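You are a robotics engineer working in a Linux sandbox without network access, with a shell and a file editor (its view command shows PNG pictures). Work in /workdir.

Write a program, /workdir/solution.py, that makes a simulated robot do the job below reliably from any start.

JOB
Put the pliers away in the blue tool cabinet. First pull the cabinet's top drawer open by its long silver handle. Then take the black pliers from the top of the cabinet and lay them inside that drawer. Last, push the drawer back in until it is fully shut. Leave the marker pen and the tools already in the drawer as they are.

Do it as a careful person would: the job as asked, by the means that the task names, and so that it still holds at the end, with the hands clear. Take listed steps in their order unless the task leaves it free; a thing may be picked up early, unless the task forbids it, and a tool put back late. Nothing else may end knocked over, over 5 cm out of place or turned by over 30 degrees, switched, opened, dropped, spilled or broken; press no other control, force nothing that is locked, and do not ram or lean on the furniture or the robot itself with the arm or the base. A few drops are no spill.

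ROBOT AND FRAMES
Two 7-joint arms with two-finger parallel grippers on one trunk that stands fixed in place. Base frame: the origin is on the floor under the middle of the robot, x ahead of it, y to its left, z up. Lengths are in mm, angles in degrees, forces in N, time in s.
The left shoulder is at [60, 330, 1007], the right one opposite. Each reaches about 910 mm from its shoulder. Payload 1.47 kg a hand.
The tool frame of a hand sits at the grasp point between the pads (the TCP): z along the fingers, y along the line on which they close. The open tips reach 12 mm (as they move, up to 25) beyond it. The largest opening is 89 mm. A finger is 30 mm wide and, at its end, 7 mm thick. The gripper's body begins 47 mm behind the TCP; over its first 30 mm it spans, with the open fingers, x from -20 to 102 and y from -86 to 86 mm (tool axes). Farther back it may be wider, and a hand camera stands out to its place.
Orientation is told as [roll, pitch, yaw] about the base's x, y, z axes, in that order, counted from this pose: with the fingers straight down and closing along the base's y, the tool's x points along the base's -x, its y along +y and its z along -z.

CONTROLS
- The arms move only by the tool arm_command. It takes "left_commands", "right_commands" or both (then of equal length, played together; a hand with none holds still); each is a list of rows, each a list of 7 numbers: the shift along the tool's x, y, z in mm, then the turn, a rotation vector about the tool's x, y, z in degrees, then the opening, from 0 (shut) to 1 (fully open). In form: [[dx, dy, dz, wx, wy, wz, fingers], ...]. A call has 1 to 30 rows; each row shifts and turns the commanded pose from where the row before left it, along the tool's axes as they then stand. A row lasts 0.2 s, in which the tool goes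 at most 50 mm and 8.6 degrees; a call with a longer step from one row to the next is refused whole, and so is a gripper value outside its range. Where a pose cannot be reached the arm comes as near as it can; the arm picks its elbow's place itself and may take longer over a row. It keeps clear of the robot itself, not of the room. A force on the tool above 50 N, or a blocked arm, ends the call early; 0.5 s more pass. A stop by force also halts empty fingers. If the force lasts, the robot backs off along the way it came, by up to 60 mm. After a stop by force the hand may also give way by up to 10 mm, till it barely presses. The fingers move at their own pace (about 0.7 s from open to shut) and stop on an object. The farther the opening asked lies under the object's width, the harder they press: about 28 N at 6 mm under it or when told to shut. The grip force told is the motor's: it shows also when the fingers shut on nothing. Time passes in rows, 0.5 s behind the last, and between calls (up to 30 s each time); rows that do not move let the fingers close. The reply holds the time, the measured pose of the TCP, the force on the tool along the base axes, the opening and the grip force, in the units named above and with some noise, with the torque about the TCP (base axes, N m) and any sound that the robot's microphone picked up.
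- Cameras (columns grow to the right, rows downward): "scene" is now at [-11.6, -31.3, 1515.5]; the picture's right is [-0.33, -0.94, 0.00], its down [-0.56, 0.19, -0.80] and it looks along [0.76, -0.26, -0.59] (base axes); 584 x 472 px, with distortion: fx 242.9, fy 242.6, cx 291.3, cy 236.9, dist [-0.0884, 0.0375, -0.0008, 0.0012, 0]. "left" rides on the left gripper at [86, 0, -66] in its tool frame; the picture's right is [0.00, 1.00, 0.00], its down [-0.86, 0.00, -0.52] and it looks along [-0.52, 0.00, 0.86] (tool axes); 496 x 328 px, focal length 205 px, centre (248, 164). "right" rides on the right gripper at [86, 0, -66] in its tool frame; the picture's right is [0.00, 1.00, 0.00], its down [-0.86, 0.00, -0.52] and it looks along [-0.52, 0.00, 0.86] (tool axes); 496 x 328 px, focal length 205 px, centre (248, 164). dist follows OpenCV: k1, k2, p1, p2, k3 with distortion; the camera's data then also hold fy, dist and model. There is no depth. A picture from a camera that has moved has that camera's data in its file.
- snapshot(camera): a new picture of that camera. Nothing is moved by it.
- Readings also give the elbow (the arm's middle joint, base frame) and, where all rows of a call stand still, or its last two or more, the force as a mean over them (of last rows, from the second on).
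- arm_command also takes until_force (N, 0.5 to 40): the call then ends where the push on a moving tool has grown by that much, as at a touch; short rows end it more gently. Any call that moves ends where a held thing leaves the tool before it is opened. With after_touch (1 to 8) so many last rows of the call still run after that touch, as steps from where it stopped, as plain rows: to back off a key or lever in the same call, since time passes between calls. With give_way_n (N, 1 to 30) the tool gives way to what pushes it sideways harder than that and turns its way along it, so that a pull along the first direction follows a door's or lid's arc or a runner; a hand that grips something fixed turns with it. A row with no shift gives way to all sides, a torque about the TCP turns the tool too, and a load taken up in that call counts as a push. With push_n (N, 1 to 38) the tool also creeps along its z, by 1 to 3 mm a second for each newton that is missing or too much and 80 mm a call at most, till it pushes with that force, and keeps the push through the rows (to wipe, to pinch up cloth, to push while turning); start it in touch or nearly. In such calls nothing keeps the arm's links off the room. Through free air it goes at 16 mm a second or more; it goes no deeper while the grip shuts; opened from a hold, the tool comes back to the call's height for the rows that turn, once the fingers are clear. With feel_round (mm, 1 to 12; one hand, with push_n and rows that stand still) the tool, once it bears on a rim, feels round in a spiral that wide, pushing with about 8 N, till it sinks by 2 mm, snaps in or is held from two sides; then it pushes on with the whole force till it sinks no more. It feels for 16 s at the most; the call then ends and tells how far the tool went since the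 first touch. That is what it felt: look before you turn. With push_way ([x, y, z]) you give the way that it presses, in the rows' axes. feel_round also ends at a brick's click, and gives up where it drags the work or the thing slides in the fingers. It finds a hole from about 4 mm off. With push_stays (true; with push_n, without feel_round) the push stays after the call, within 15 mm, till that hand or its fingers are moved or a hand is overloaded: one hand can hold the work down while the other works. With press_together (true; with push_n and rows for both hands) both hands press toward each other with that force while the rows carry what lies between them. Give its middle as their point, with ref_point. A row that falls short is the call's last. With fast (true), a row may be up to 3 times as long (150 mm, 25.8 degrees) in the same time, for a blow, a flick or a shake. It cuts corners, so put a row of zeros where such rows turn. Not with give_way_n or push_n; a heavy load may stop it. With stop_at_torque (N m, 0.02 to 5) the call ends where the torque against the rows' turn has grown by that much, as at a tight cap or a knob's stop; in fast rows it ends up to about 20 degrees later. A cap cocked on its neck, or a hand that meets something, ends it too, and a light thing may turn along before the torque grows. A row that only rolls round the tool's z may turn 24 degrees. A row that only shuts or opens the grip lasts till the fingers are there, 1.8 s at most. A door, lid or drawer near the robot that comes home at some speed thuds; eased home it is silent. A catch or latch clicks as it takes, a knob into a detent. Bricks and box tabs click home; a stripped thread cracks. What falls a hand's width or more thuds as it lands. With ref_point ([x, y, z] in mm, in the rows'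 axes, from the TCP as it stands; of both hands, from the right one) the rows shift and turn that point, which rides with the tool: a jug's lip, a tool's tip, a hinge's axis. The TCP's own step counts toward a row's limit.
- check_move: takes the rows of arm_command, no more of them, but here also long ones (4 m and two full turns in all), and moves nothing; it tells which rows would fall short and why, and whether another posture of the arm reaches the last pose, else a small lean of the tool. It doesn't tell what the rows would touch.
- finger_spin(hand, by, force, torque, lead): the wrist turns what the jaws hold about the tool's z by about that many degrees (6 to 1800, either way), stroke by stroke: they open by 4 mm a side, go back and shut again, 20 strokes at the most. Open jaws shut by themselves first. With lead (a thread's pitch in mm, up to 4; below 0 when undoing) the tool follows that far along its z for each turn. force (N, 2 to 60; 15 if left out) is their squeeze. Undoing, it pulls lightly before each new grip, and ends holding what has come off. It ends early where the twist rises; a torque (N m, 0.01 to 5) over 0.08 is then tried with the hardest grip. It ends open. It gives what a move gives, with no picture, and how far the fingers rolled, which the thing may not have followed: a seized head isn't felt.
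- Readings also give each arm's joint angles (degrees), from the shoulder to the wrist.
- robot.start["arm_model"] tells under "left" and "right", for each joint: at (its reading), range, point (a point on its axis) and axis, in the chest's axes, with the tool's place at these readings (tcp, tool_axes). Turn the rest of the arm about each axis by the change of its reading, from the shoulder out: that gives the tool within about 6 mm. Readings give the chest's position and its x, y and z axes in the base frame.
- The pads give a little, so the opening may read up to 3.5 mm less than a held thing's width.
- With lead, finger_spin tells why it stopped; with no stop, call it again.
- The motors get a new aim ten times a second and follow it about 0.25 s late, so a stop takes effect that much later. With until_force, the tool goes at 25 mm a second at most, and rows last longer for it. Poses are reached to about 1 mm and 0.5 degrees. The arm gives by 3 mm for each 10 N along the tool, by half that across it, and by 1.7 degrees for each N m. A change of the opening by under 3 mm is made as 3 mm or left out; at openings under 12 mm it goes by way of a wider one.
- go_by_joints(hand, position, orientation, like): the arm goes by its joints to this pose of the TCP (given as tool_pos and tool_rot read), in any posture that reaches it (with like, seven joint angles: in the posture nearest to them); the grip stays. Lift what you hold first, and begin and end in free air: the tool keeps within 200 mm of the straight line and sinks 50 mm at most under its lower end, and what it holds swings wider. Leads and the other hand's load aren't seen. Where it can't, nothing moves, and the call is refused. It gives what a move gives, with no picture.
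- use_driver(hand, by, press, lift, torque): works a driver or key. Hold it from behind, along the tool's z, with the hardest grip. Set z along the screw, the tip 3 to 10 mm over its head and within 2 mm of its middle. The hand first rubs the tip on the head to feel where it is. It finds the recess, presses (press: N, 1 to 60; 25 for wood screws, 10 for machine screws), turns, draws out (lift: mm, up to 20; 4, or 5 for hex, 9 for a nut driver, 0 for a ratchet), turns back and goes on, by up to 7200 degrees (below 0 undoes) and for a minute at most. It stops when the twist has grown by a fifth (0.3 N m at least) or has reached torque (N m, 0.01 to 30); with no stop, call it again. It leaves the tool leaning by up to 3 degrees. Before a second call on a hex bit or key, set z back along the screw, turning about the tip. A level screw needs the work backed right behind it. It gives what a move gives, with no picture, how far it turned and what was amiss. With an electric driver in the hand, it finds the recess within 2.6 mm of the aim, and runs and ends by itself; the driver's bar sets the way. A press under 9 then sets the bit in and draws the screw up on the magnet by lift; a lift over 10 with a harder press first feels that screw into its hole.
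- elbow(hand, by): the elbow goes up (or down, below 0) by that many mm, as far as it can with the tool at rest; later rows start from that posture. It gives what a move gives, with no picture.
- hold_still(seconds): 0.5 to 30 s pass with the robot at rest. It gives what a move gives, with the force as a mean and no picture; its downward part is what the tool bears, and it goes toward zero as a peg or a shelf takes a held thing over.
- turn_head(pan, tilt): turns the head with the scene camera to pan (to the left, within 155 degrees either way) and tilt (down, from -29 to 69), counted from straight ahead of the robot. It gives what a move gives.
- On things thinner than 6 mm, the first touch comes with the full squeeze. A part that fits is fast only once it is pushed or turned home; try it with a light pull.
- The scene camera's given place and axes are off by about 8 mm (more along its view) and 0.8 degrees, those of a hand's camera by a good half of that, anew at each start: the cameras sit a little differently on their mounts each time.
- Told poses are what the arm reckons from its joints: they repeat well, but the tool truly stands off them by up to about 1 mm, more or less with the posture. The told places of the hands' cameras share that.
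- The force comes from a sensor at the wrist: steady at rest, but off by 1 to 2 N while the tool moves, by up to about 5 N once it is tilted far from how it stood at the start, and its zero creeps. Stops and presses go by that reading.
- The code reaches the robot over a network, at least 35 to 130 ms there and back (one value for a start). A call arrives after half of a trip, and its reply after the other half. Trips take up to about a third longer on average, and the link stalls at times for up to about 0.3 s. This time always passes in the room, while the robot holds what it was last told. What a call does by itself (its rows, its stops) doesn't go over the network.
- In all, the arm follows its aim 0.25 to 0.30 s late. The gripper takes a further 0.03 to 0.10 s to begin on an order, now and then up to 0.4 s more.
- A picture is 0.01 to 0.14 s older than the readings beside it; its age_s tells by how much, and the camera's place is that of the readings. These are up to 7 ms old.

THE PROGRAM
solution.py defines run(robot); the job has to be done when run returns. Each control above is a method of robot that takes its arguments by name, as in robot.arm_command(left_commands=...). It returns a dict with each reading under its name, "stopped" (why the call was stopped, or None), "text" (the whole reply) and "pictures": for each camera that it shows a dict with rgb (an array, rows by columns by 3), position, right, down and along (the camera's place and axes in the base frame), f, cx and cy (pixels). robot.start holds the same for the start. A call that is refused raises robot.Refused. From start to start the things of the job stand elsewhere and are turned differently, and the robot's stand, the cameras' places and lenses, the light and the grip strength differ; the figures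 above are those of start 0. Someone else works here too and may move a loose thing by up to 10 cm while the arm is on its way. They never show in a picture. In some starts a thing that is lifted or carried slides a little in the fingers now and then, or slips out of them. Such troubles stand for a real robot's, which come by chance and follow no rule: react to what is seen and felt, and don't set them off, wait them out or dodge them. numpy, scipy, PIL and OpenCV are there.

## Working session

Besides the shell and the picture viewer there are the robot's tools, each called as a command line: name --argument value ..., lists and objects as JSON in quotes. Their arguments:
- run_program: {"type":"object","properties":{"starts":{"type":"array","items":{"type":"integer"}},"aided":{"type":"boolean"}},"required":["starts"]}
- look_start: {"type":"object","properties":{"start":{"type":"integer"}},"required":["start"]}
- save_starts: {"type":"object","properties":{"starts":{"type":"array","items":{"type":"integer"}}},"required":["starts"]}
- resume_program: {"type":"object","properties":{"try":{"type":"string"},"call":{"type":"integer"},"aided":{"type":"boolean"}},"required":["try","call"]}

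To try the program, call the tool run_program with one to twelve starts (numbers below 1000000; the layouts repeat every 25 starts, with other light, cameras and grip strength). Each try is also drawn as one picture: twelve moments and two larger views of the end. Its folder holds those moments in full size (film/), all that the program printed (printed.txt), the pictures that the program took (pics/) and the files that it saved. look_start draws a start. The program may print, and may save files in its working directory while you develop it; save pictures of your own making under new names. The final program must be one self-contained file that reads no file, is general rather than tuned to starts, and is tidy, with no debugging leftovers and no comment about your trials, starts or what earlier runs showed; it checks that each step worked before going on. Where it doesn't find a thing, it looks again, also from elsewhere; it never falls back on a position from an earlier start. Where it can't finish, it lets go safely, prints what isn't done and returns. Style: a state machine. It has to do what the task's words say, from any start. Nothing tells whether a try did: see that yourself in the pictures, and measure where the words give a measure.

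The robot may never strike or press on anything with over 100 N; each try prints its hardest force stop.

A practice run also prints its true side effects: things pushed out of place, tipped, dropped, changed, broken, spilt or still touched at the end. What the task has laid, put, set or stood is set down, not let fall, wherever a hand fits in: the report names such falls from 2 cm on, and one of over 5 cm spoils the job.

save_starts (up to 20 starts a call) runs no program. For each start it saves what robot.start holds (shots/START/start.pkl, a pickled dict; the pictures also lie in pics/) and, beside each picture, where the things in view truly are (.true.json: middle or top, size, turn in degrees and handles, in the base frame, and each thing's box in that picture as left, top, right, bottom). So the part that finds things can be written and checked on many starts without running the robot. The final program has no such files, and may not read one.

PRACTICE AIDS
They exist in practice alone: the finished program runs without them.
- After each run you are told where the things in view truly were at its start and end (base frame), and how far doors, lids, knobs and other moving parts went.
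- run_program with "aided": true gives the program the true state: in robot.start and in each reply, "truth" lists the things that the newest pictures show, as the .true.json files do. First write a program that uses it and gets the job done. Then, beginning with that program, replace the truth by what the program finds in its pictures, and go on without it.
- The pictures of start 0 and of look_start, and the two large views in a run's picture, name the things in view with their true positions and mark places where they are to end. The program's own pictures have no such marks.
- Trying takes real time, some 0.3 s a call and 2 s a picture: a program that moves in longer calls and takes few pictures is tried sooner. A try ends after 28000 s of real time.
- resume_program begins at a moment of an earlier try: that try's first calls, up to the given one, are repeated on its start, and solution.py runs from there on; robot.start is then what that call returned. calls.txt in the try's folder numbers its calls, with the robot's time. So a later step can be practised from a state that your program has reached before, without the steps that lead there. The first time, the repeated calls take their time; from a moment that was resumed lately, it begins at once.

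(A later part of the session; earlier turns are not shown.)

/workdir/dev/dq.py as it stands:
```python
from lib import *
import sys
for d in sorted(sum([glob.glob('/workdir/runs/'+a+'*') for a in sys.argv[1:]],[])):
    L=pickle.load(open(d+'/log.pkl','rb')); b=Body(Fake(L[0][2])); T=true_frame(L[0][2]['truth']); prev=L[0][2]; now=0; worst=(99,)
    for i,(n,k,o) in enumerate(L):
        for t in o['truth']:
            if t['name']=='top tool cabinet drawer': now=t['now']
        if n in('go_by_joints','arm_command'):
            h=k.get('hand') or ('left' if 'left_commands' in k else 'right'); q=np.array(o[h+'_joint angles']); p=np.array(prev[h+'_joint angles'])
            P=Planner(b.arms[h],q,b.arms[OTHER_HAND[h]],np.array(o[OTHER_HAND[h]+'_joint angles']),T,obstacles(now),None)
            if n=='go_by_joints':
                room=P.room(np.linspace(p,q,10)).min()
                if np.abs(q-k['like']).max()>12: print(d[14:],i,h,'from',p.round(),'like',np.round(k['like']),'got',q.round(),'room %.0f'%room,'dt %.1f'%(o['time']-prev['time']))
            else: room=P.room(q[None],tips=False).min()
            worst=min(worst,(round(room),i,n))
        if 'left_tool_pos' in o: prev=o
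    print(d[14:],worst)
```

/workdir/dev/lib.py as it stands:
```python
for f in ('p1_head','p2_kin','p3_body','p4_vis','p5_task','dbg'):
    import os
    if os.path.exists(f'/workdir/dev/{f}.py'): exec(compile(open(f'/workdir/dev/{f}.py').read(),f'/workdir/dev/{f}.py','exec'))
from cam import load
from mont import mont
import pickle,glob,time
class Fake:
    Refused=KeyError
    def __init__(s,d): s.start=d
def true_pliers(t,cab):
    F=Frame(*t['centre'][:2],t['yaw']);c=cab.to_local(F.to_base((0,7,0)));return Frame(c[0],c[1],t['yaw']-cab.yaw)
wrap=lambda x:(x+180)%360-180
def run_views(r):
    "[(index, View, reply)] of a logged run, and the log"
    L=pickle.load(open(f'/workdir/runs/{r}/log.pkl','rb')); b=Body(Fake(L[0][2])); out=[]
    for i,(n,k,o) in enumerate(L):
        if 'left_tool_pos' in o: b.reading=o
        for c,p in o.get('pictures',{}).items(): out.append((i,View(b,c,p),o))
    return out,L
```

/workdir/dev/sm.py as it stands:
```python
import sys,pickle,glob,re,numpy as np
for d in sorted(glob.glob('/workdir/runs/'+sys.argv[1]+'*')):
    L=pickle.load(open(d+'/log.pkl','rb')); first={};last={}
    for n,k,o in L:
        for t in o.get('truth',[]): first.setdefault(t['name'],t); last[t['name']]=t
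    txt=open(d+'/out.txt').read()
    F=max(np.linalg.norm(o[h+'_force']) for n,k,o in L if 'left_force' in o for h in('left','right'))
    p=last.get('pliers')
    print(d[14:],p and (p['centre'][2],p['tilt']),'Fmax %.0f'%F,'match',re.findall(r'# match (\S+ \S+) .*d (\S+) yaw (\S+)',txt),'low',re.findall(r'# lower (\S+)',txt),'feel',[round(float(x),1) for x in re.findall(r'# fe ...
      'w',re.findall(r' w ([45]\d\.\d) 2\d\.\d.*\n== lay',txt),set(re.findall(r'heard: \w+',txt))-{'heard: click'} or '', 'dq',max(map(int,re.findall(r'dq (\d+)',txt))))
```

run_program --starts '[54,55,81,58,61,64,67,50,63,65]' --aided true

```text
start 54: the program ran to its end; ended at 222 s after 101 calls; force stops 0; side effects: none; picture: runs/019_start54/film.png
truly, at the start (base frame, mm): top tool cabinet drawer middle [700.0, -317.0, 872.0], slid to 0.0 (shut 0.0, open 375.0); pliers middle [870.0, -380.0, 968.0], turned 152.0 degrees; marker middle [481.0, -363.0, 968.0], turned 0.0 degrees; marker cap middle [481.0, -415.0, 968.0], turned 0.0 degrees
truly, at the end (base frame, mm): top tool cabinet drawer middle [700.0, -317.0, 872.0], slid to -0.0 (shut 0.0, open 375.0); marker cap middle [481.0, -415.0, 968.0], turned 0.0 degrees; bottom right fittings cabinet drawer middle [594.0, -564.0, 1282.0], slid to 0.0 (shut 0.0, open 125.0); marker middle [481.0, -363.0, 968.0], turned 0.0 degrees; top right fittings cabinet drawer middle [594.0, -564.0, 1363.0], slid to 0.0 (shut 0.0, open 125.0)
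truly, parts that move: top tool cabinet drawer slides from 0 (shut) to 375 (open) mm: 0 at the start, 0 to 311 on the way, -0 at the end; top right fittings cabinet drawer slides from 0 (shut) to 125 (open) mm: 0 at the start, 0 to 0 on the way, 0 at the end; top middle fittings cabinet drawer slides from 0 (shut) to 125 (open) mm: 0 at the start, 0 to 0 on the way, 0 at the end; top left fittings cabinet drawer slides from 0 (shut) to 125 (open) mm: 0 at the start, 0 to 0 on the way, 0 at the end; second tool cabinet drawer slides from 0 (shut) to 375 (open) mm: 0 at the start, 0 to 0 on the way, 0 at the end; third tool cabinet drawer slides from 0 (shut) to 375 (open) mm: 0 at the start, 0 to 0 on the way, 0 at the end; fourth tool cabinet drawer slides from 0 (shut) to 375 (open) mm: 0 at the start, 0 to 0 on the way, 0 at the end; bottom right fittings cabinet drawer slides from 0 (shut) to 125 (open) mm: 0 at the start, 0 to 0 on the way, 0 at the end
The pliers are in the drawer and it is shut.

start 55: the program ran to its end; ended at 250 s after 105 calls; force stops 0; side effects: none; picture: runs/019_start55/film.png
truly, at the start (base frame, mm): top tool cabinet drawer middle [755.0, 235.0, 872.0], slid to 0.0 (shut 0.0, open 375.0); pliers middle [887.0, 413.0, 968.0], turned -44.0 degrees
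truly, at the end (base frame, mm): top tool cabinet drawer middle [755.0, 235.0, 872.0], slid to -0.0 (shut 0.0, open 375.0); pliers middle [696.0, 117.0, 860.0], turned 140.0 degrees
truly, parts that move: top tool cabinet drawer slides from 0 (shut) to 375 (open) mm: 0 at the start, 0 to 311.9 on the way, -0 at the end; bottom right fittings cabinet drawer slides from 0 (shut) to 125 (open) mm: 0 at the start, 0 to 0 on the way, 0 at the end; top right fittings cabinet drawer slides from 0 (shut) to 125 (open) mm: 0 at the start, 0 to 0 on the way, 0 at the end; bottom middle fittings cabinet drawer slides from 0 (shut) to 125 (open) mm: 0 at the start, 0 to 0 on the way, 0 at the end; top middle fittings cabinet drawer slides from 0 (shut) to 125 (open) mm: 0 at the start, 0 to 0 on the way, 0 at the end; bottom left fittings cabinet drawer slides from 0 (shut) to 125 (open) mm: 0 at the start, 0 to 0 on the way, 0 at the end; top left fittings cabinet drawer slides from 0 (shut) to 125 (open) mm: 0 at the start, 0 to 0 on the way, 0 at the end; second tool cabinet drawer slides from 0 (shut) to 375 (open) mm: 0 at the start, 0 to 0 on the way, 0 at the end
The pliers are in the drawer and it is shut.

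start 81: the program ran to its end; ended at 229 s after 107 calls; force stops 0; side effects: none; picture: runs/019_start81/film.png
truly, at the start (base frame, mm): top tool cabinet drawer middle [825.0, -47.0, 872.0], slid to 0.0 (shut 0.0, open 375.0); pliers middle [917.0, -173.0, 968.0], turned 23.0 degrees; marker middle [703.0, -235.0, 968.0], turned 45.0 degrees
truly, at the end (base frame, mm): top tool cabinet drawer middle [825.0, -47.0, 872.0], slid to -0.0 (shut 0.0, open 375.0); hard plastic tile mould middle [399.0, 753.0, 911.0], turned -41.0 degrees
truly, parts that move: top tool cabinet drawer slides from 0 (shut) to 375 (open) mm: 0 at the start, 0 to 310.8 on the way, -0 at the end; bottom right fittings cabinet drawer slides from 0 (shut) to 125 (open) mm: 0 at the start, 0 to 0 on the way, 0 at the end; top right fittings cabinet drawer slides from 0 (shut) to 125 (open) mm: 0 at the start, 0 to 0 on the way, 0 at the end; bottom middle fittings cabinet drawer slides from 0 (shut) to 125 (open) mm: 0 at the start, 0 to 0 on the way, 0 at the end; top middle fittings cabinet drawer slides from 0 (shut) to 125 (open) mm: 0 at the start, 0 to 0 on the way, 0 at the end; bottom left fittings cabinet drawer slides from 0 (shut) to 125 (open) mm: 0 at the start, 0 to 0 on the way, 0 at the end; top left fittings cabinet drawer slides from 0 (shut) to 125 (open) mm: 0 at the start, 0 to 0 on the way, 0 at the end; second tool cabinet drawer slides from 0 (shut) to 375 (open) mm: 0 at the start, 0 to 0 on the way, 0 at the end
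The pliers are in the drawer and it is shut.

start 58: the program ran to its end; ended at 226 s after 101 calls; force stops 0; side effects: none; picture: runs/019_start58/film.png
truly, at the start (base frame, mm): top tool cabinet drawer middle [550.0, -517.0, 872.0], slid to 0.0 (shut 0.0, open 375.0); pliers middle [643.0, -674.0, 968.0], turned 148.0 degrees; marker cap middle [331.0, -615.0, 968.0], turned 0.0 degrees; bottom right fittings cabinet drawer middle [444.0, -764.0, 1282.0], slid to 0.0 (shut 0.0, open 125.0); marker middle [331.0, -563.0, 968.0], turned 0.0 degrees; top right fittings cabinet drawer middle [444.0, -764.0, 1363.0], slid to 0.0 (shut 0.0, open 125.0); bottom middle fittings cabinet drawer middle [550.0, -764.0, 1282.0], slid to 0.0 (shut 0.0, open 125.0); top middle fittings cabinet drawer middle [550.0, -764.0, 1363.0], slid to 0.0 (shut 0.0, open 125.0)
truly, at the end (base frame, mm): top tool cabinet drawer middle [550.0, -517.0, 872.0], slid to -0.0 (shut 0.0, open 375.0); marker middle [331.0, -563.0, 968.0], turned 0.0 degrees; marker cap middle [331.0, -615.0, 968.0], turned 0.0 degrees; bottom right fittings cabinet drawer middle [444.0, -764.0, 1282.0], slid to 0.0 (shut 0.0, open 125.0); top right fittings cabinet drawer middle [444.0, -764.0, 1363.0], slid to 0.0 (shut 0.0, open 125.0); bottom middle fittings cabinet drawer middle [550.0, -764.0, 1282.0], slid to 0.0 (shut 0.0, open 125.0)
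truly, parts that move: top tool cabinet drawer slides from 0 (shut) to 375 (open) mm: 0 at the start, 0 to 312 on the way, -0 at the end; bottom right fittings cabinet drawer slides from 0 (shut) to 125 (open) mm: 0 at the start, 0 to 0 on the way, 0 at the end; top right fittings cabinet drawer slides from 0 (shut) to 125 (open) mm: 0 at the start, 0 to 0 on the way, 0 at the end; bottom middle fittings cabinet drawer slides from 0 (shut) to 125 (open) mm: 0 at the start, 0 to 0 on the way, 0 at the end; top middle fittings cabinet drawer slides from 0 (shut) to 125 (open) mm: 0 at the start, 0 to 0 on the way, 0 at the end; bottom left fittings cabinet drawer slides from 0 (shut) to 125 (open) mm: 0 at the start, 0 to 0 on the way, 0 at the end; top left fittings cabinet drawer slides from 0 (shut) to 125 (open) mm: 0 at the start, 0 to 0 on the way, 0 at the end; second tool cabinet drawer slides from 0 (shut) to 375 (open) mm: 0 at the start, 0 to 0 on the way, 0 at the end
The pliers are in the drawer and it is shut.

start 61: the program ran to its end; ended at 272 s after 113 calls; force stops 0; side effects: none; picture: runs/019_start61/film.png
truly, at the start (base frame, mm): top tool cabinet drawer middle [700.0, -167.0, 872.0], slid to 0.0 (shut 0.0, open 375.0); pliers middle [800.0, -137.0, 968.0], turned -93.0 degrees; marker middle [481.0, -213.0, 968.0], turned 0.0 degrees; marker cap middle [481.0, -265.0, 968.0], turned 0.0 degrees; bottom right fittings cabinet drawer middle [594.0, -414.0, 1282.0], slid to 0.0 (shut 0.0, open 125.0); top right fittings cabinet drawer middle [594.0, -414.0, 1363.0], slid to 0.0 (shut 0.0, open 125.0)
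truly, at the end (base frame, mm): top tool cabinet drawer middle [700.0, -167.0, 872.0], slid to -0.0 (shut 0.0, open 375.0); marker cap middle [481.0, -265.0, 968.0], turned 0.0 degrees; bottom right fittings cabinet drawer middle [594.0, -414.0, 1282.0], slid to 0.0 (shut 0.0, open 125.0); marker middle [481.0, -213.0, 968.0], turned 0.0 degrees; top right fittings cabinet drawer middle [594.0, -414.0, 1363.0], slid to 0.0 (shut 0.0, open 125.0); bottom middle fittings cabinet drawer middle [700.0, -414.0, 1282.0], slid to 0.0 (shut 0.0, open 125.0); top middle fittings cabinet drawer middle [700.0, -414.0, 1363.0], slid to 0.0 (shut 0.0, open 125.0)
truly, parts that move: top tool cabinet drawer slides from 0 (shut) to 375 (open) mm: 0 at the start, 0 to 310.3 on the way, -0 at the end; bottom right fittings cabinet drawer slides from 0 (shut) to 125 (open) mm: 0 at the start, 0 to 0 on the way, 0 at the end; top right fittings cabinet drawer slides from 0 (shut) to 125 (open) mm: 0 at the start, 0 to 0 on the way, 0 at the end; bottom middle fittings cabinet drawer slides from 0 (shut) to 125 (open) mm: 0 at the start, 0 to 0 on the way, 0 at the end; top middle fittings cabinet drawer slides from 0 (shut) to 125 (open) mm: 0 at the start, 0 to 0 on the way, 0 at the end; second tool cabinet drawer slides from 0 (shut) to 375 (open) mm: 0 at the start, 0 to 0 on the way, 0 at the end; third tool cabinet drawer slides from 0 (shut) to 375 (open) mm: 0 at the start, 0 to 0 on the way, 0 at the end; fourth tool cabinet drawer slides from 0 (shut) to 375 (open) mm: 0 at the start, 0 to 0 on the way, 0 at the end
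The pliers are in the drawer and it is shut.

start 64: the program ran to its end; ended at 222 s after 105 calls; force stops 0; side effects: none; picture: runs/019_start64/film.png
truly, at the start (base frame, mm): top tool cabinet drawer middle [700.0, -267.0, 872.0], slid to 0.0 (shut 0.0, open 375.0); pliers middle [793.0, -413.0, 968.0], turned -32.0 degrees; marker middle [481.0, -313.0, 968.0], turned 0.0 degrees; marker cap middle [481.0, -365.0, 968.0], turned 0.0 degrees
truly, at the end (base frame, mm): top tool cabinet drawer middle [700.0, -267.0, 872.0], slid to -0.0 (shut 0.0, open 375.0); marker cap middle [481.0, -365.0, 968.0], turned 0.0 degrees; marker middle [481.0, -313.0, 968.0], turned 0.0 degrees; bottom right fittings cabinet drawer middle [594.0, -514.0, 1282.0], slid to 0.0 (shut 0.0, open 125.0); top right fittings cabinet drawer middle [594.0, -514.0, 1363.0], slid to 0.0 (shut 0.0, open 125.0); bottom middle fittings cabinet drawer middle [700.0, -514.0, 1282.0], slid to 0.0 (shut 0.0, open 125.0); top middle fittings cabinet drawer middle [700.0, -514.0, 1363.0], slid to 0.0 (shut 0.0, open 125.0)
truly, parts that move: top tool cabinet drawer slides from 0 (shut) to 375 (open) mm: 0 at the start, 0 to 309.8 on the way, -0 at the end; bottom left fittings cabinet drawer slides from 0 (shut) to 125 (open) mm: 0 at the start, 0 to 0 on the way, 0 at the end; top left fittings cabinet drawer slides from 0 (shut) to 125 (open) mm: 0 at the start, 0 to 0 on the way, 0 at the end; second tool cabinet drawer slides from 0 (shut) to 375 (open) mm: 0 at the start, 0 to 0 on the way, 0 at the end; third tool cabinet drawer slides from 0 (shut) to 375 (open) mm: 0 at the start, 0 to 0 on the way, 0 at the end; fourth tool cabinet drawer slides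 from 0 (shut) to 375 (open) mm: 0 at the start, 0 to 0 on the way, 0 at the end; bottom right fittings cabinet drawer slides from 0 (shut) to 125 (open) mm: 0 at the start, 0 to 0 on the way, 0 at the end; top right fittings cabinet drawer slides from 0 (shut) to 125 (open) mm: 0 at the start, 0 to 0 on the way, 0 at the end
The pliers are in the drawer and it is shut.

start 67: the program ran to its end; ended at 281 s after 115 calls; force stops 0; side effects: none; picture: runs/019_start67/film.png
truly, at the start (base frame, mm): top tool cabinet drawer middle [700.0, -367.0, 872.0], slid to 0.0 (shut 0.0, open 375.0); pliers middle [695.0, -535.0, 968.0], turned -170.0 degrees; marker middle [481.0, -413.0, 968.0], turned 0.0 degrees; marker cap middle [481.0, -465.0, 968.0], turned 0.0 degrees
truly, at the end (base frame, mm): top tool cabinet drawer middle [700.0, -367.0, 872.0], slid to -0.0 (shut 0.0, open 375.0); marker cap middle [481.0, -465.0, 968.0], turned 0.0 degrees; marker middle [481.0, -413.0, 968.0], turned 0.0 degrees; bottom right fittings cabinet drawer middle [594.0, -614.0, 1282.0], slid to 0.0 (shut 0.0, open 125.0); top right fittings cabinet drawer middle [594.0, -614.0, 1363.0], slid to 0.0 (shut 0.0, open 125.0)
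truly, parts that move: top tool cabinet drawer slides from 0 (shut) to 375 (open) mm: 0 at the start, 0 to 311.6 on the way, -0 at the end; bottom right fittings cabinet drawer slides from 0 (shut) to 125 (open) mm: 0 at the start, 0 to 0 on the way, 0 at the end; top right fittings cabinet drawer slides from 0 (shut) to 125 (open) mm: 0 at the start, 0 to 0 on the way, 0 at the end; bottom middle fittings cabinet drawer slides from 0 (shut) to 125 (open) mm: 0 at the start, 0 to 0 on the way, 0 at the end; second tool cabinet drawer slides from 0 (shut) to 375 (open) mm: 0 at the start, 0 to 0 on the way, 0 at the end; third tool cabinet drawer slides from 0 (shut) to 375 (open) mm: 0 at the start, 0 to 0 on the way, 0 at the end; fourth tool cabinet drawer slides from 0 (shut) to 375 (open) mm: 0 at the start, 0 to 0 on the way, 0 at the end
The pliers are in the drawer and it is shut.

start 50: the program ran to its end; ended at 309 s after 127 calls; force stops 0; side effects: none; picture: runs/019_start50/film.png
truly, at the start (base frame, mm): top tool cabinet drawer middle [750.0, -367.0, 872.0], slid to 0.0 (shut 0.0, open 375.0); pliers middle [719.0, -547.0, 968.0], turned -115.0 degrees; marker middle [531.0, -413.0, 968.0], turned 0.0 degrees; marker cap middle [531.0, -465.0, 968.0], turned 0.0 degrees
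truly, at the end (base frame, mm): top tool cabinet drawer middle [750.0, -367.0, 872.0], slid to -0.0 (shut 0.0, open 375.0); marker cap middle [531.0, -465.0, 968.0], turned 0.0 degrees; marker middle [531.0, -413.0, 968.0], turned 0.0 degrees
truly, parts that move: top tool cabinet drawer slides from 0 (shut) to 375 (open) mm: 0 at the start, 0 to 311.7 on the way, -0 at the end; bottom left fittings cabinet drawer slides from 0 (shut) to 125 (open) mm: 0 at the start, 0 to 0 on the way, 0 at the end; top left fittings cabinet drawer slides from 0 (shut) to 125 (open) mm: 0 at the start, 0 to 0 on the way, 0 at the end; second tool cabinet drawer slides from 0 (shut) to 375 (open) mm: 0 at the start, 0 to 0 on the way, 0 at the end; third tool cabinet drawer slides from 0 (shut) to 375 (open) mm: 0 at the start, 0 to 0 on the way, 0 at the end; fourth tool cabinet drawer slides from 0 (shut) to 375 (open) mm: 0 at the start, 0 to 0 on the way, 0 at the end
Trying to take the pliers: the fingers did not get down beside them.
The pliers are in the drawer and it is shut.

start 63: the program ran to its end; ended at 172 s after 79 calls; force stops 0; side effects: none; picture: runs/019_start63/film.png
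truly, at the start (base frame, mm): top tool cabinet drawer middle [700.0, -367.0, 872.0], slid to 0.0 (shut 0.0, open 375.0); pliers middle [813.0, -385.0, 968.0], turned 33.0 degrees; marker middle [481.0, -413.0, 968.0], turned 0.0 degrees; marker cap middle [481.0, -465.0, 968.0], turned 0.0 degrees
truly, at the end (base frame, mm): top tool cabinet drawer middle [700.0, -367.0, 872.0], slid to -0.0 (shut 0.0, open 375.0); marker cap middle [481.0, -465.0, 968.0], turned 0.0 degrees; marker middle [481.0, -413.0, 968.0], turned 0.0 degrees; bottom right fittings cabinet drawer middle [594.0, -614.0, 1282.0], slid to 0.0 (shut 0.0, open 125.0); top right fittings cabinet drawer middle [594.0, -614.0, 1363.0], slid to 0.0 (shut 0.0, open 125.0)
truly, parts that move: top tool cabinet drawer slides from 0 (shut) to 375 (open) mm: 0 at the start, 0 to 312.2 on the way, -0 at the end; bottom right fittings cabinet drawer slides from 0 (shut) to 125 (open) mm: 0 at the start, 0 to 0 on the way, 0 at the end; second tool cabinet drawer slides from 0 (shut) to 375 (open) mm: 0 at the start, 0 to 0 on the way, 0 at the end; third tool cabinet drawer slides from 0 (shut) to 375 (open) mm: 0 at the start, 0 to 0 on the way, 0 at the end; fourth tool cabinet drawer slides from 0 (shut) to 375 (open) mm: 0 at the start, 0 to 0 on the way, 0 at the end; top right fittings cabinet drawer slides from 0 (shut) to 125 (open) mm: 0 at the start, 0 to 0 on the way, 0 at the end
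The pliers are in the drawer and it is shut.

start 65: the program ran to its end; ended at 170 s after 77 calls; force stops 0; side effects: none; picture: runs/019_start65/film.png
truly, at the start (base frame, mm): top tool cabinet drawer middle [700.0, -367.0, 872.0], slid to 0.0 (shut 0.0, open 375.0); pliers middle [792.0, -335.0, 968.0], turned 46.0 degrees; marker cap middle [481.0, -465.0, 968.0], turned 0.0 degrees; bottom right fittings cabinet drawer middle [594.0, -614.0, 1282.0], slid to 0.0 (shut 0.0, open 125.0); marker middle [481.0, -413.0, 968.0], turned 0.0 degrees; top right fittings cabinet drawer middle [594.0, -614.0, 1363.0], slid to 0.0 (shut 0.0, open 125.0)
truly, at the end (base frame, mm): top tool cabinet drawer middle [700.0, -367.0, 872.0], slid to -0.0 (shut 0.0, open 375.0); marker cap middle [481.0, -465.0, 968.0], turned 0.0 degrees; marker middle [481.0, -413.0, 968.0], turned 0.0 degrees; bottom right fittings cabinet drawer middle [594.0, -614.0, 1282.0], slid to 0.0 (shut 0.0, open 125.0); top right fittings cabinet drawer middle [594.0, -614.0, 1363.0], slid to 0.0 (shut 0.0, open 125.0)
truly, parts that move: top tool cabinet drawer slides from 0 (shut) to 375 (open) mm: 0 at the start, 0 to 312.1 on the way, -0 at the end; bottom right fittings cabinet drawer slides from 0 (shut) to 125 (open) mm: 0 at the start, 0 to 0 on the way, 0 at the end; top right fittings cabinet drawer slides from 0 (shut) to 125 (open) mm: 0 at the start, 0 to 0 on the way, 0 at the end; top middle fittings cabinet drawer slides from 0 (shut) to 125 (open) mm: 0 at the start, 0 to 0 on the way, 0 at the end; bottom middle fittings cabinet drawer slides from 0 (shut) to 125 (open) mm: 0 at the start, 0 to 0 on the way, 0 at the end; bottom left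 fittings cabinet drawer slides from 0 (shut) to 125 (open) mm: 0 at the start, 0 to 0 on the way, 0 at the end; top left fittings cabinet drawer slides from 0 (shut) to 125 (open) mm: 0 at the start, 0 to 0 on the way, 0 at the end; second tool cabinet drawer slides from 0 (shut) to 375 (open) mm: 0 at the start, 0 to 0 on the way, 0 at the end
The pliers are in the drawer and it is shut.
```

```bash
cd /workdir/dev && ls && cat mk.sh && python3 sm.py 019 2>&1 | tail -40
```

```text
base.py
cam.py
dbg.py
dbg2.py
dq.py
e1.py
e2.py
e3.py
kin.py
lib.py
m1.png
m2.png
mc.py
mk.sh
mont.py
ortho.py
ov.py
p1_head.py
p2_kin.py
p3_body.py
p4_vis.py
p5_task.py
show.py
sl.sh
sm.py
t1.py
t10.py
t11.py
t12.py
t13.py
t14.py
t15.py
t2.py
t3.py
t4.py
t5.py
t6.py
t7.py
t8.py
t9.py
tab.py
tr.py
v1
v1.py
v2
x1.py
x2.py
x3.py
cd /workdir/dev
cat p1_head.py p2_kin.py p3_body.py p4_vis.py p5_task.py > ../solution.py
if [ "$1" = dbg ]; then cat dbg.py dbg2.py $2 >> ../solution.py; fi
python3 -m py_compile ../solution.py; wc -l ../solution.py
019_start50 (860.0, 1) Fmax 9 match [('0.83 0.96', '0.9', '-0.4'), ('0.77 0.82', '0.4', '0.2')] low ['0.2', '-0.6'] feel [-1.7, -0.3] w ['55.2']  dq 5
019_start54 (860.0, 1) Fmax 7 match [('0.68 0.34', '2.7', '0.4'), ('0.69 0.73', '8.2', '-4.4')] low ['0.3', '-1.0'] feel [-11.2, 0.1] w ['54.0']  dq 8
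019_start55 (860.0, 1) Fmax 8 match [('0.81 0.96', '0.9', '-0.0'), ('0.85 0.95', '0.2', '0.2')] low ['0.1', '-0.9'] feel [-2.6, -0.3] w ['54.4']  dq 6
019_start58 (860.0, 1) Fmax 5 match [('0.72 0.32', '2.7', '0.1'), ('0.82 0.84', '1.1', '0.2')] low ['0.3', '-0.8'] feel [-0.5, 0.2] w ['54.9']  dq 10
019_start61 (860.0, 1) Fmax 6 match [('0.42 0.38', '2.6', '0.4'), ('0.63 0.63', '4.9', '0.3')] low ['0.3', '-1.0'] feel [-1.4, 0.1] w ['54.5']  dq 8
019_start63 (860.0, 1) Fmax 8 match [('0.87 0.83', '1.1', '0.3')] low ['3.3'] feel [-2.0, 0.1] w ['54.8']  dq 10
019_start64 (860.0, 1) Fmax 7 match [('0.83 0.96', '1.7', '0.1'), ('0.71 0.85', '2.0', '-0.1')] low ['-0.2', '-0.7'] feel [-6.3, 0.1] w ['54.9']  dq 5
019_start65 (860.0, 1) Fmax 7 match [('0.85 0.83', '1.2', '0.1')] low ['-1.2'] feel [0.4, 0.1] w ['55.0']  dq 7
019_start67 (860.0, 1) Fmax 7 match [('0.57 0.33', '4.4', '0.5'), ('0.74 0.88', '5.0', '0.1')] low ['0.0', '-1.2'] feel [0.9, 0.1] w ['54.7']  dq 9
019_start81 (860.0, 1) Fmax 8 match [('0.81 1.0', '0.5', '0.1'), ('0.82 0.83', '1.4', '0.3')] low ['-0.1', '-0.9'] feel [5.7, 0.0] w ['55.2']  dq 5
```

```bash
cd /workdir/dev && python3 t14.py 019 2>&1 | tail -30; python3 dq.py 019 2>&1 | tail -30
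```

```text
019_start50 along -15 tilt 32 ok 8 | 019_start50 along -33 tilt 8 ok 9 | 019_start54 along -22 tilt 40 ok 8 | 019_start54 along -18 tilt 8 ok 9 | 019_start55 along -11 tilt 40 ok 8 | 019_start55 along -18 tilt 8 ok 9 | 019_start58 along -33 tilt 48 ok 8 | 019_start58 along -27 tilt 8 ok 9 | 019_start61 along -41 tilt 32 ok 8 | 019_start61 along -37 tilt 16 ok 9 | 019_start63 along -39 tilt 16 (0.0, [0, 0, 0], 1, 54.8) (1.5, [0, -1, -1], 1, 54.8) (3.6, [0, 0, -1], 1, 54.8) (4.8, [0, -1, -7], 5, 54.8) (6.7, [0, 0, -6], 5, 54.8) (7.7, [0, -1, -7], 5, 54.8) (10.4, [0, -1, -7], 5, 54.8) (12.3, [0, 0, -8], 6, 54.0) (14.0, [0, -1, -3], 5, 54.0)
019_start64 along -15 tilt 32 ok 8 | 019_start64 along -29 tilt 0 ok 9 | 019_start65 along -36 tilt 16 ok 9 | 019_start67 along -36 tilt 48 ok 8 | 019_start67 along -29 tilt 8 ok 9 | 019_start81 along -30 tilt 40 ok 8 | 019_start81 along -33 tilt 16 ok 9 | 019_start50 (15, 98, 'go_by_joints')
019_start54 (15, 50, 'go_by_joints')
019_start55 (16, 56, 'go_by_joints')
019_start58 (12, 52, 'go_by_joints')
019_start61 (17, 62, 'go_by_joints')
019_start63 (18, 50, 'go_by_joints')
019_start64 (3, 3, 'go_by_joints')
019_start65 (16, 50, 'go_by_joints')
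019_start67 (16, 64, 'go_by_joints')
019_start81 (18, 55, 'go_by_joints')
```

```bash
cd /workdir/dev && mkdir -p v3 && cp p?_*.py v3/ && sh mk.sh && cat p1_head.py p2_kin.py p3_body.py
```

```text
1416 ../solution.py
"""Put the pliers away in the top drawer of the blue tool cabinet.

Lengths are in mm, angles in degrees, forces in N. The cabinet frame has its
origin on the floor under the middle of the shut top handle's front face: u runs
along the handle, a out of the cabinet, z up.
"""

from collections import Counter, namedtuple
from contextlib import suppress
from enum import Enum
from itertools import product
from operator import attrgetter

import cv2
import numpy as np
from scipy import ndimage, optimize, stats
from scipy.spatial.transform import Rotation as Rot

HANDS = ("left", "right")
OTHER_HAND = {"left": "right", "right": "left"}
UP = np.array([0.0, 0.0, 1.0])
FINGERS_DOWN = np.diag([-1.0, 1.0, -1.0])
FULL_OPENING = 89.0

# A level surface with a wall round it: low and high corner (u, a), height, and height of the wall.
Tray = namedtuple("Tray", "low high z wall")

# The build of the cabinet and the fixed furniture round it; boxes are low and high corners.
RIM_Z, DRAWER_TOP_Z, HANDLE_Z, FLOOR_Z = 968.0, 928.0, 916.0, 852.0
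HANDLE_DEPTH, FRONT_DEPTH = 31.0, 52.0  # from the handle's face to the outside and inside of the drawer's front
MAT = Tray(np.array([-332.0, -477.0]), np.array([332.0, -43.0]), 959.0, 11.0)
CABINET = ((-341, -484, 0), (341, -33, RIM_Z))
FITTINGS_CABINET = ((-172, -497, 1240), (172, -326, 1420))
FURNITURE = (
    CABINET,
    FITTINGS_CABINET,
    ((-150, -497, 1160), (150, -485, 1520)),  # its rails
    ((-332, -477, 0), (332, -43, 978)),  # things on the mat
    ((-296, -33, 0), (296, 0, 835)),  # lower handles
    ((-4000, -900, 0), (4000, -497, 3000)),  # wall behind
    ((880, -900, 0), (1400, 4000, 3000)),  # wall beside
    ((-112, 582, 0), (900, 4000, 872)),  # workbench
    ((120, 582, 0), (900, 4000, 1130)),  # things on the workbench
)


def drawer_floor(out):
    """The part of the floor that shows when the top drawer stands out that far."""
    return Tray(np.array([-300.0, -32.0]), np.array([300.0, out - FRONT_DEPTH]), FLOOR_Z, 80.0)


def drawer_walls(out):
    front = ((-322, out - FRONT_DEPTH, 835), (322, out, DRAWER_TOP_Z))
    return (front, ((-314, -60, 835), (-300, out - 31, 918)), ((300, -60, 835), (314, out - 31, 918)))


def obstacles(out):
    return FURNITURE + drawer_walls(out) + (((-314, -60, 835), (314, out - 31, 868)),)


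class Trouble(Exception):
    """A step did not work."""


def unit(v):
    v = np.asarray(v, float)
    return v / np.linalg.norm(v, axis=-1, keepdims=True)


def turn(axis, degrees):
    return Rot.from_rotvec(unit(axis) * degrees, degrees=True).as_matrix()


def tool_axes(z, x):
    """The tool's rotation with its fingers along z and its camera side toward x."""
    z = unit(z)
    x = unit(np.asarray(x, float) - np.dot(x, z) * z)
    return np.column_stack([x, np.cross(z, x), z])


class Frame:
    """A level frame, given by its place and its turn in the base frame."""

    def __init__(self, x, y, yaw):
        self.origin, self.yaw = np.array([x, y, 0.0]), yaw
        self.axes = turn(UP, yaw)
        self.u, self.a = self.axes[:, 0], self.axes[:, 1]

    def to_base(self, points):
        return np.asarray(points, float) @ self.axes.T + self.origin

    def to_local(self, points):
        return (np.asarray(points, float) - self.origin) @ self.axes

    def near(self, other, distance, angle):
        turned = abs((self.yaw - other.yaw + 180) % 360 - 180)
        return np.linalg.norm(self.origin - other.origin) < distance and turned < angle


# ------------------------------------------------------------------ kinematics and planning


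class Arm:
    """Kinematics of one arm, with its links wrapped in balls. Joint angles come in rows."""

    REACH = 910.0
    LEAST_BEND = 30.0  # of the elbow joint, so that the arm is never quite stretched
    # Centre in the tool frame and radius: gripper body, finger links and camera, then the fingers.
    HAND = ((0, 0, -195, 46), (0, 0, -150, 46), (0, 0, -108, 48), (0, 30, -78, 30), (0, -30, -78, 30),
            (0, 62, -64, 26), (0, -62, -64, 26), (84, 0, -70, 26), (58, 0, -98, 24))
    FINGERS = ((0, 45, -12, 28), (0, -45, -12, 28), (0, 0, 2, 26))

    def __init__(self, start, hand):
        model = start["arm_model"][hand]
        chest, axes = np.array(start["chest position"]), np.array(start["chest axes"])
        self.hand, self.at = hand, np.array(model["at"])
        self.low, self.high = np.array(model["range"]).T
        self.point = np.array(model["point"]) @ axes + chest
        self.axis = unit(np.array(model["axis"]) @ axes)
        self.cross = np.array([np.cross(np.eye(3), a) for a in self.axis])
        self.tcp = np.array(model["tcp"]) @ axes + chest
        self.tool = Rot.from_matrix((np.array(model["tool_axes"]) @ axes).T).as_matrix()
        shoulder, upper, elbow, wrist = self.point[[0, 2, 3, 5]]
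        bend = wrist + ((elbow - wrist) @ self.axis[4]) * self.axis[4]
        balls = [(0, shoulder - d * UP, 68) for d in (90, 170)]
        balls += [(1, shoulder + s * self.axis[1], 68) for s in (-45, 45)]
        balls += [(1, shoulder + t * (upper - shoulder), 68) for t in (0.3, 0.55, 0.8)]
        balls += [(2, elbow + s * self.axis[3], 62) for s in (-40, 40)]
        balls += [(3, bend + 0.12 * (wrist - bend) + s * self.axis[3], 58) for s in (-35, 35)]
        balls += [(4, bend + t * (wrist - bend), 56) for t in (0.3, 0.45, 0.6, 0.72)]
        balls += [(4, bend + t * (wrist - bend) + s * self.axis[5], 50) for t in (0.85, 1) for s in (-32, 32)]
        balls += [(5, self.tcp - 242 * self.tool[:, 2] + s * self.axis[5], 50) for s in (-20, 20)]
        balls += [(6, self.tcp + self.tool @ b[:3], b[3]) for b in self.HAND + self.FINGERS]
        self.link, self.centre, self.radius = (np.array(column) for column in zip(*balls))
        self.moves = np.linalg.norm(self.centre - shoulder, axis=1) * (self.link > 0) > 60
        self.is_tip = np.arange(len(balls)) >= len(balls) - len(self.FINGERS)

    def frames(self, q):
        """Rotation and shift of every link, counted from the model's posture."""
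        angle = np.radians(np.atleast_2d(q) - self.at)[..., None, None]
        own = np.eye(3) + np.sin(angle) * self.cross + (1 - np.cos(angle)) * (self.cross @ self.cross)
        offset = self.point - np.einsum("njab,jb->nja", own, self.point)
        rot, shift = [own[:, 0]], [offset[:, 0]]
        for j in range(1, 7):
            shift.append(shift[-1] + np.einsum("nab,nb->na", rot[-1], offset[:, j]))
            rot.append(rot[-1] @ own[:, j])
        return np.stack(rot, 1), np.stack(shift, 1)

    def pose(self, q):
        rot, shift = self.frames(q)
        return rot[:, 6] @ self.tcp + shift[:, 6], rot[:, 6] @ self.tool

    def balls(self, q):
        rot, shift = self.frames(q)
        return np.einsum("nkab,kb->nka", rot[:, self.link], self.centre) + shift[:, self.link]

    def slack(self, q):
        """How far the joint nearest to a limit is from it."""
        return np.minimum(q - self.low, self.high - q).min(-1)

    def solve(self, pos, rot, seeds, rounds, relax=0.0):
        """Damped least squares from each seed; gives the postures and which of them reach."""
        q, lever = np.array(seeds, float), 200.0
        middle, half = (self.high + self.low) / 2, (self.high - self.low) / 2
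        for count in range(rounds + 1):
            links, shift = self.frames(q)
            tcp = links[:, 6] @ self.tcp + shift[:, 6]
            twist = Rot.from_matrix(rot @ (links[:, 6] @ self.tool).transpose(0, 2, 1)).as_rotvec()
            miss = np.hstack([pos - tcp, lever * twist])
            size = np.linalg.norm(miss, axis=1)
            if count == rounds:
                return q, size < 1.0
            axis = np.einsum("njab,jb->nja", links, self.axis)
            point = np.einsum("njab,jb->nja", links, self.point) + shift
            jac = np.concatenate([np.cross(axis, tcp[:, None] - point), lever * axis], 2)
            drift = -((q - middle) / half) ** 5 * (relax if count < rounds - 8 else 0.0)
            miss = miss * np.minimum(1, 120 / (size + 1e-9))[:, None] - np.einsum("nja,nj->na", jac, drift)
            gain = np.linalg.solve(jac.transpose(0, 2, 1) @ jac + 150 * np.eye(6), miss[..., None])
            step = np.degrees((jac @ gain)[..., 0] + drift)
            step *= np.minimum(1, 20 / (np.abs(step).max(1, keepdims=True) + 1e-9))
            q = np.clip(q + step, self.low + 3, self.high - 3)
            q[:, 3] = np.maximum(q[:, 3], self.LEAST_BEND)


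def box_distance(points, boxes):
    """Distance of each point from the nearest box, below zero inside."""
    nearest = np.full(points.shape[:-1], np.inf)
    for low, high in boxes:
        out = np.maximum(np.subtract(low, points), np.subtract(points, high))
        nearest = np.minimum(nearest, np.linalg.norm(np.maximum(out, 0), axis=-1) + np.minimum(out.max(-1), 0))
    return nearest


# Straight moves of the tool through places, with one rotation for all or one for each.
Stroke = namedtuple("Stroke", "places rots cost detail", defaults=[None])
Plan = namedtuple("Plan", "cost hand stroke path")
by_cost = attrgetter("cost")


class Planner:
    """Chooses postures and ways for one arm that keep clear of the room and the robot."""

    TRUNK = (((-170, -460, 0), (170, 460, 745)), ((-170, -60, 0), (-20, 60, 1450)),
             ((-150, -110, 1420), (50, 110, 1620)))
    LEAST_ROOM = 6.0
    JOINT_COST = np.array([1.0, 1.0, 0.8, 0.7, 0.5, 0.5, 0.25])

    def __init__(self, arm, now, other, other_now, cabinet, boxes, random):
        self.arm, self.now, self.cabinet, self.boxes, self.random = arm, now, cabinet, boxes, random
        self.other, self.other_radius = other.balls(other_now)[0], other.radius

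    def room(self, q, tips=True):
        """The least gap between the arm and anything else; the finger tips may be left out."""
        arm = self.arm
        balls = arm.balls(q)
        gap = box_distance(self.cabinet.to_local(balls), self.boxes) - arm.radius
        gap = gap[:, arm.moves & (tips | ~arm.is_tip)]
        outer, inner, hand = arm.link >= 2, arm.link <= 1, arm.link >= 5
        fore, end = (arm.link == 3) | (arm.link == 4), (arm.link == 6) & (arm.radius < 40)
        return np.min([
            gap.min(1),
            (box_distance(balls[:, outer], self.TRUNK) - arm.radius[outer]).min(1),
            self.apart(balls[:, outer], arm.radius[outer], self.other[None], self.other_radius) - 15,
            self.apart(balls[:, hand], arm.radius[hand], balls[:, inner], arm.radius[inner]),
            self.apart(balls[:, end], arm.radius[end], balls[:, fore], arm.radius[fore]) + 15,
        ], axis=0)

    @staticmethod
    def apart(one, one_radius, two, two_radius):
        square = (one ** 2).sum(-1)[:, :, None] + (two ** 2).sum(-1)[:, None] - 2 * one @ two.transpose(0, 2, 1)
        return (np.sqrt(np.maximum(square, 0)) - one_radius[:, None] - two_radius).min((1, 2))

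    def seeds(self, count, each):
        """Postures to start solving from: like the present one, or random."""
        q = self.random.uniform(0.7 * self.arm.low, 0.7 * self.arm.high, (count * each, 7))
        q[:, 3] = self.random.uniform(30, 130, len(q))
        q[::each] = self.now
        q[1::each, :6] = self.now[:6]
        q[2::each, :4] = self.now[:4]
        q[3::each, :6] = (0, 20, 0, 80, 0, 70)
        return q

    def rank(self, strokes, begin=None, tries=8):
        """Plans for the strokes that the arm can do, the best first; begin fixes the first posture."""
        arm = self.arm
        if not strokes:
            return []
        index = np.repeat(np.arange(len(strokes)), tries if begin is None else 1)
        places = np.array([s.places for s in strokes])[index]
        rots = np.array([np.broadcast_to(s.rots, (len(s.places), 3, 3)) for s in strokes])[index]
        if begin is None:
            q, good = arm.solve(places[:, 0], rots[:, 0], self.seeds(len(strokes), tries), 45, relax=0.25)
        else:
            q, good = arm.solve(places[:, 0], rots[:, 0], np.tile(begin, (len(index), 1)), 12)
        path, room = q[:, None], self.room(q, tips=begin is None)
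        for leg in range(1, places.shape[1]):
            twist = Rot.from_matrix(rots[:, leg] @ rots[:, leg - 1].transpose(0, 2, 1)).as_rotvec()
            shift = places[:, leg] - places[:, leg - 1]
            steps = int(max(np.linalg.norm(shift, axis=1).max() / 35, np.linalg.norm(twist, axis=1).max() / 0.2)) + 1
            for t in np.linspace(0, 1, steps + 1)[1:]:
                good &= room > self.LEAST_ROOM
                if not good.any():
                    return []
                index, places, rots, twist, shift, path, room = (
                    v[good] for v in (index, places, rots, twist, shift, path, room))
                rot = Rot.from_rotvec(t * twist).as_matrix() @ rots[:, leg - 1]
                q, good = arm.solve(places[:, leg - 1] + t * shift, rot, path[:, -1], 6)
                good &= np.abs(q - path[:, -1]).max(1) < 28
                path, room = np.hstack([path, q[:, None]]), np.minimum(room, self.room(q, tips=False))
        cost = np.array([s.cost for s in strokes])[index]
        cost = cost + np.abs(np.diff(path, axis=1)).sum(1) @ self.JOINT_COST / 200
        if begin is None:
            cost += np.abs(path[:, 0] - self.now) @ self.JOINT_COST / 120
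        cost += np.maximum(0, 30 - room) / 8 + np.maximum(0, 25 - arm.slack(path).min(1)) / 5
        cost += np.maximum(0, 42 - path[..., 3].min(1)) / 10  # a stretched elbow
        cost += np.maximum(0, path[..., 5].max(1) - 118) / 8  # a folded wrist
        good &= room > self.LEAST_ROOM
        return [Plan(cost[i], arm.hand, strokes[index[i]], path[i]) for i in np.argsort(cost) if good[i]]

    def route(self, goal):
        """Postures that lead to the goal, wide of everything except near the two ends; None if there are none."""
        ends = np.array([self.now, goal])
        room_at_ends = self.room(ends) - 4
        for widening in (0.7, 0.1):
            def free(one, two):
                q = np.linspace(one, two, int(np.abs(two - one).max() // 2) + 2)
                need = (room_at_ends + widening * np.abs(q[:, None] - ends).max(-1)).min(1)
                return (self.room(q) >= np.minimum(need, 35)).all()

            way = [self.now, goal] if free(self.now, goal) else self.search(goal, free)
            if way:
                return self.shorten(way, free)
        return None

    def search(self, goal, free):
        """Grows two random trees toward each other."""
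        low = np.maximum(np.minimum(self.now, goal) - 60, self.arm.low + 8)
        high = np.minimum(np.maximum(self.now, goal) + 60, self.arm.high - 8)
        low[3] = max(low[3], Arm.LEAST_BEND + 5)
        trees = [[[self.now]], [[goal]]]
        for count in range(1500):
            grown, other = trees[count % 2], trees[1 - count % 2]
            aim = self.random.uniform(low, high)
            branch = min(grown, key=lambda b: np.abs(b[-1] - aim) @ self.JOINT_COST)
            tip = branch[-1] + (aim - branch[-1]) * min(1, 35 / np.abs(aim - branch[-1]).max())
            if not free(branch[-1], tip):
                continue
            grown.append(branch + [tip])
            meet = min(other, key=lambda b: np.abs(b[-1] - tip) @ self.JOINT_COST)
            if free(tip, meet[-1]):
                way = grown[-1] + meet[::-1]
                return way[::-1] if count % 2 else way
        return None

    @staticmethod
    def shorten(way, free):
        fine = [q for one, two in zip(way, way[1:]) for q in np.linspace(one, two, 4, endpoint=False)] + [way[-1]]
        short, at = [], 0
        while at < len(fine) - 1:
            at = next((k for k in range(len(fine) - 1, at + 1, -1) if free(fine[at], fine[k])), at + 1)
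            short.append(fine[at])
        return short


# ------------------------------------------------------------------ the robot


def tip_reach(opening):
    """How far the finger tips stand beyond the TCP: they swing on 55 mm links."""
    return np.sqrt(55.0 ** 2 - (opening / 2 - 9.0) ** 2) - 29.0


def finger_points(opening):
    """Points on the outline of both fingers, in the tool frame."""
    return np.array([(x, side * (opening / 2 + outer * (7 + back / 8)), tip_reach(opening) - back)
                     for x, side, outer, back in product((-15, 0, 15), (-1, 1), (0, 1), (0, 10, 22, 40))])


def lead(rot, opening, way):
    """How far the fingers stand ahead of the TCP in a direction."""
    return (finger_points(opening) @ rot.T @ way).max()


class Body:
    """The robot's controls in terms of base-frame poses, with its newest readings."""

    def __init__(self, robot):
        self.robot, self.reading = robot, robot.start
        self.arms = {hand: Arm(robot.start, hand) for hand in HANDS}
        self.opening = {hand: self.width(hand) for hand in HANDS}

    def position(self, hand):
        return np.array(self.reading[hand + "_tool_pos"])

    def rotation(self, hand):
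        return Rot.from_euler("xyz", self.reading[hand + "_tool_rot"], degrees=True).as_matrix() @ FINGERS_DOWN

    def joints(self, hand):
        return np.array(self.reading[hand + "_joint angles"])

    def width(self, hand):
        return self.reading[hand + "_grip_width"]

    def view(self, camera):
        return View(self, camera, self.robot.snapshot(camera=camera)["pictures"][camera])

    def turn_head(self, pan, tilt):
        self.reading = self.robot.turn_head(pan=float(pan), tilt=float(tilt))

    def settle(self):
        self.reading = self.robot.hold_still(seconds=0.7)

    def play(self, hand, rows, **options):
        """Runs rows of shift and turn; gives why they were stopped, or None."""
        fingers = float(np.clip(self.opening[hand] / FULL_OPENING, 0, 1))
        rows = [[*map(float, row), fingers] for row in rows]
        for first in range(0, len(rows), 30):
            self.reading = self.robot.arm_command(**{hand + "_commands": rows[first:first + 30]}, **options)
            if self.reading["stopped"]:
                return self.reading["stopped"]
        return None

    def shift(self, hand, by, rot=None, speed=100.0, **options):
        """Shifts the tool along a straight line, turning it to rot; gives why it was stopped, or None."""
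        now = self.rotation(hand)
        twist = np.zeros(3) if rot is None else Rot.from_matrix(now.T @ rot).as_rotvec(degrees=True)
        count = int(max(np.linalg.norm(by) / (0.2 * speed), np.linalg.norm(twist) / 5)) + 1
        rows = []
        for _ in range(count):
            rows.append([*(now.T @ by / count), *(twist / count)])
            now = now @ Rot.from_rotvec(twist / count, degrees=True).as_matrix()
        return self.play(hand, rows, **options)

    def line(self, hand, goal, rot=None, **options):
        """Moves a tool that touches nothing straight to a pose."""
        return self.shift(hand, goal - self.position(hand), rot, **options)

    def grip(self, hand, opening):
        """Sets the fingers' opening; gives the width at which they came to rest."""
        if abs(opening - self.opening[hand]) > 1:
            self.opening[hand] = opening
            self.play(hand, np.zeros((2, 6)))
        return self.width(hand)

    def follow(self, hand, route):
        """Goes through postures in hops short enough to keep to the way; False if the arm left it."""
        for goal in route:
            start = self.joints(hand)
            hops = int((np.abs(goal - start) * Planner.JOINT_COST).max() // 30) + 1
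            for q in np.linspace(start, goal, hops + 1)[1:]:
                pos, rot = self.arms[hand].pose(q)
                angles = Rot.from_matrix(rot[0] @ FINGERS_DOWN).as_euler("xyz", degrees=True)
                try:
                    self.reading = self.robot.go_by_joints(
                        hand=hand, position=pos[0].tolist(), orientation=angles.tolist(), like=q.tolist())
                except self.robot.Refused:
                    return False
                if self.reading["stopped"] or np.abs(self.joints(hand) - q).max() > 20:
                    return False
        return True
```

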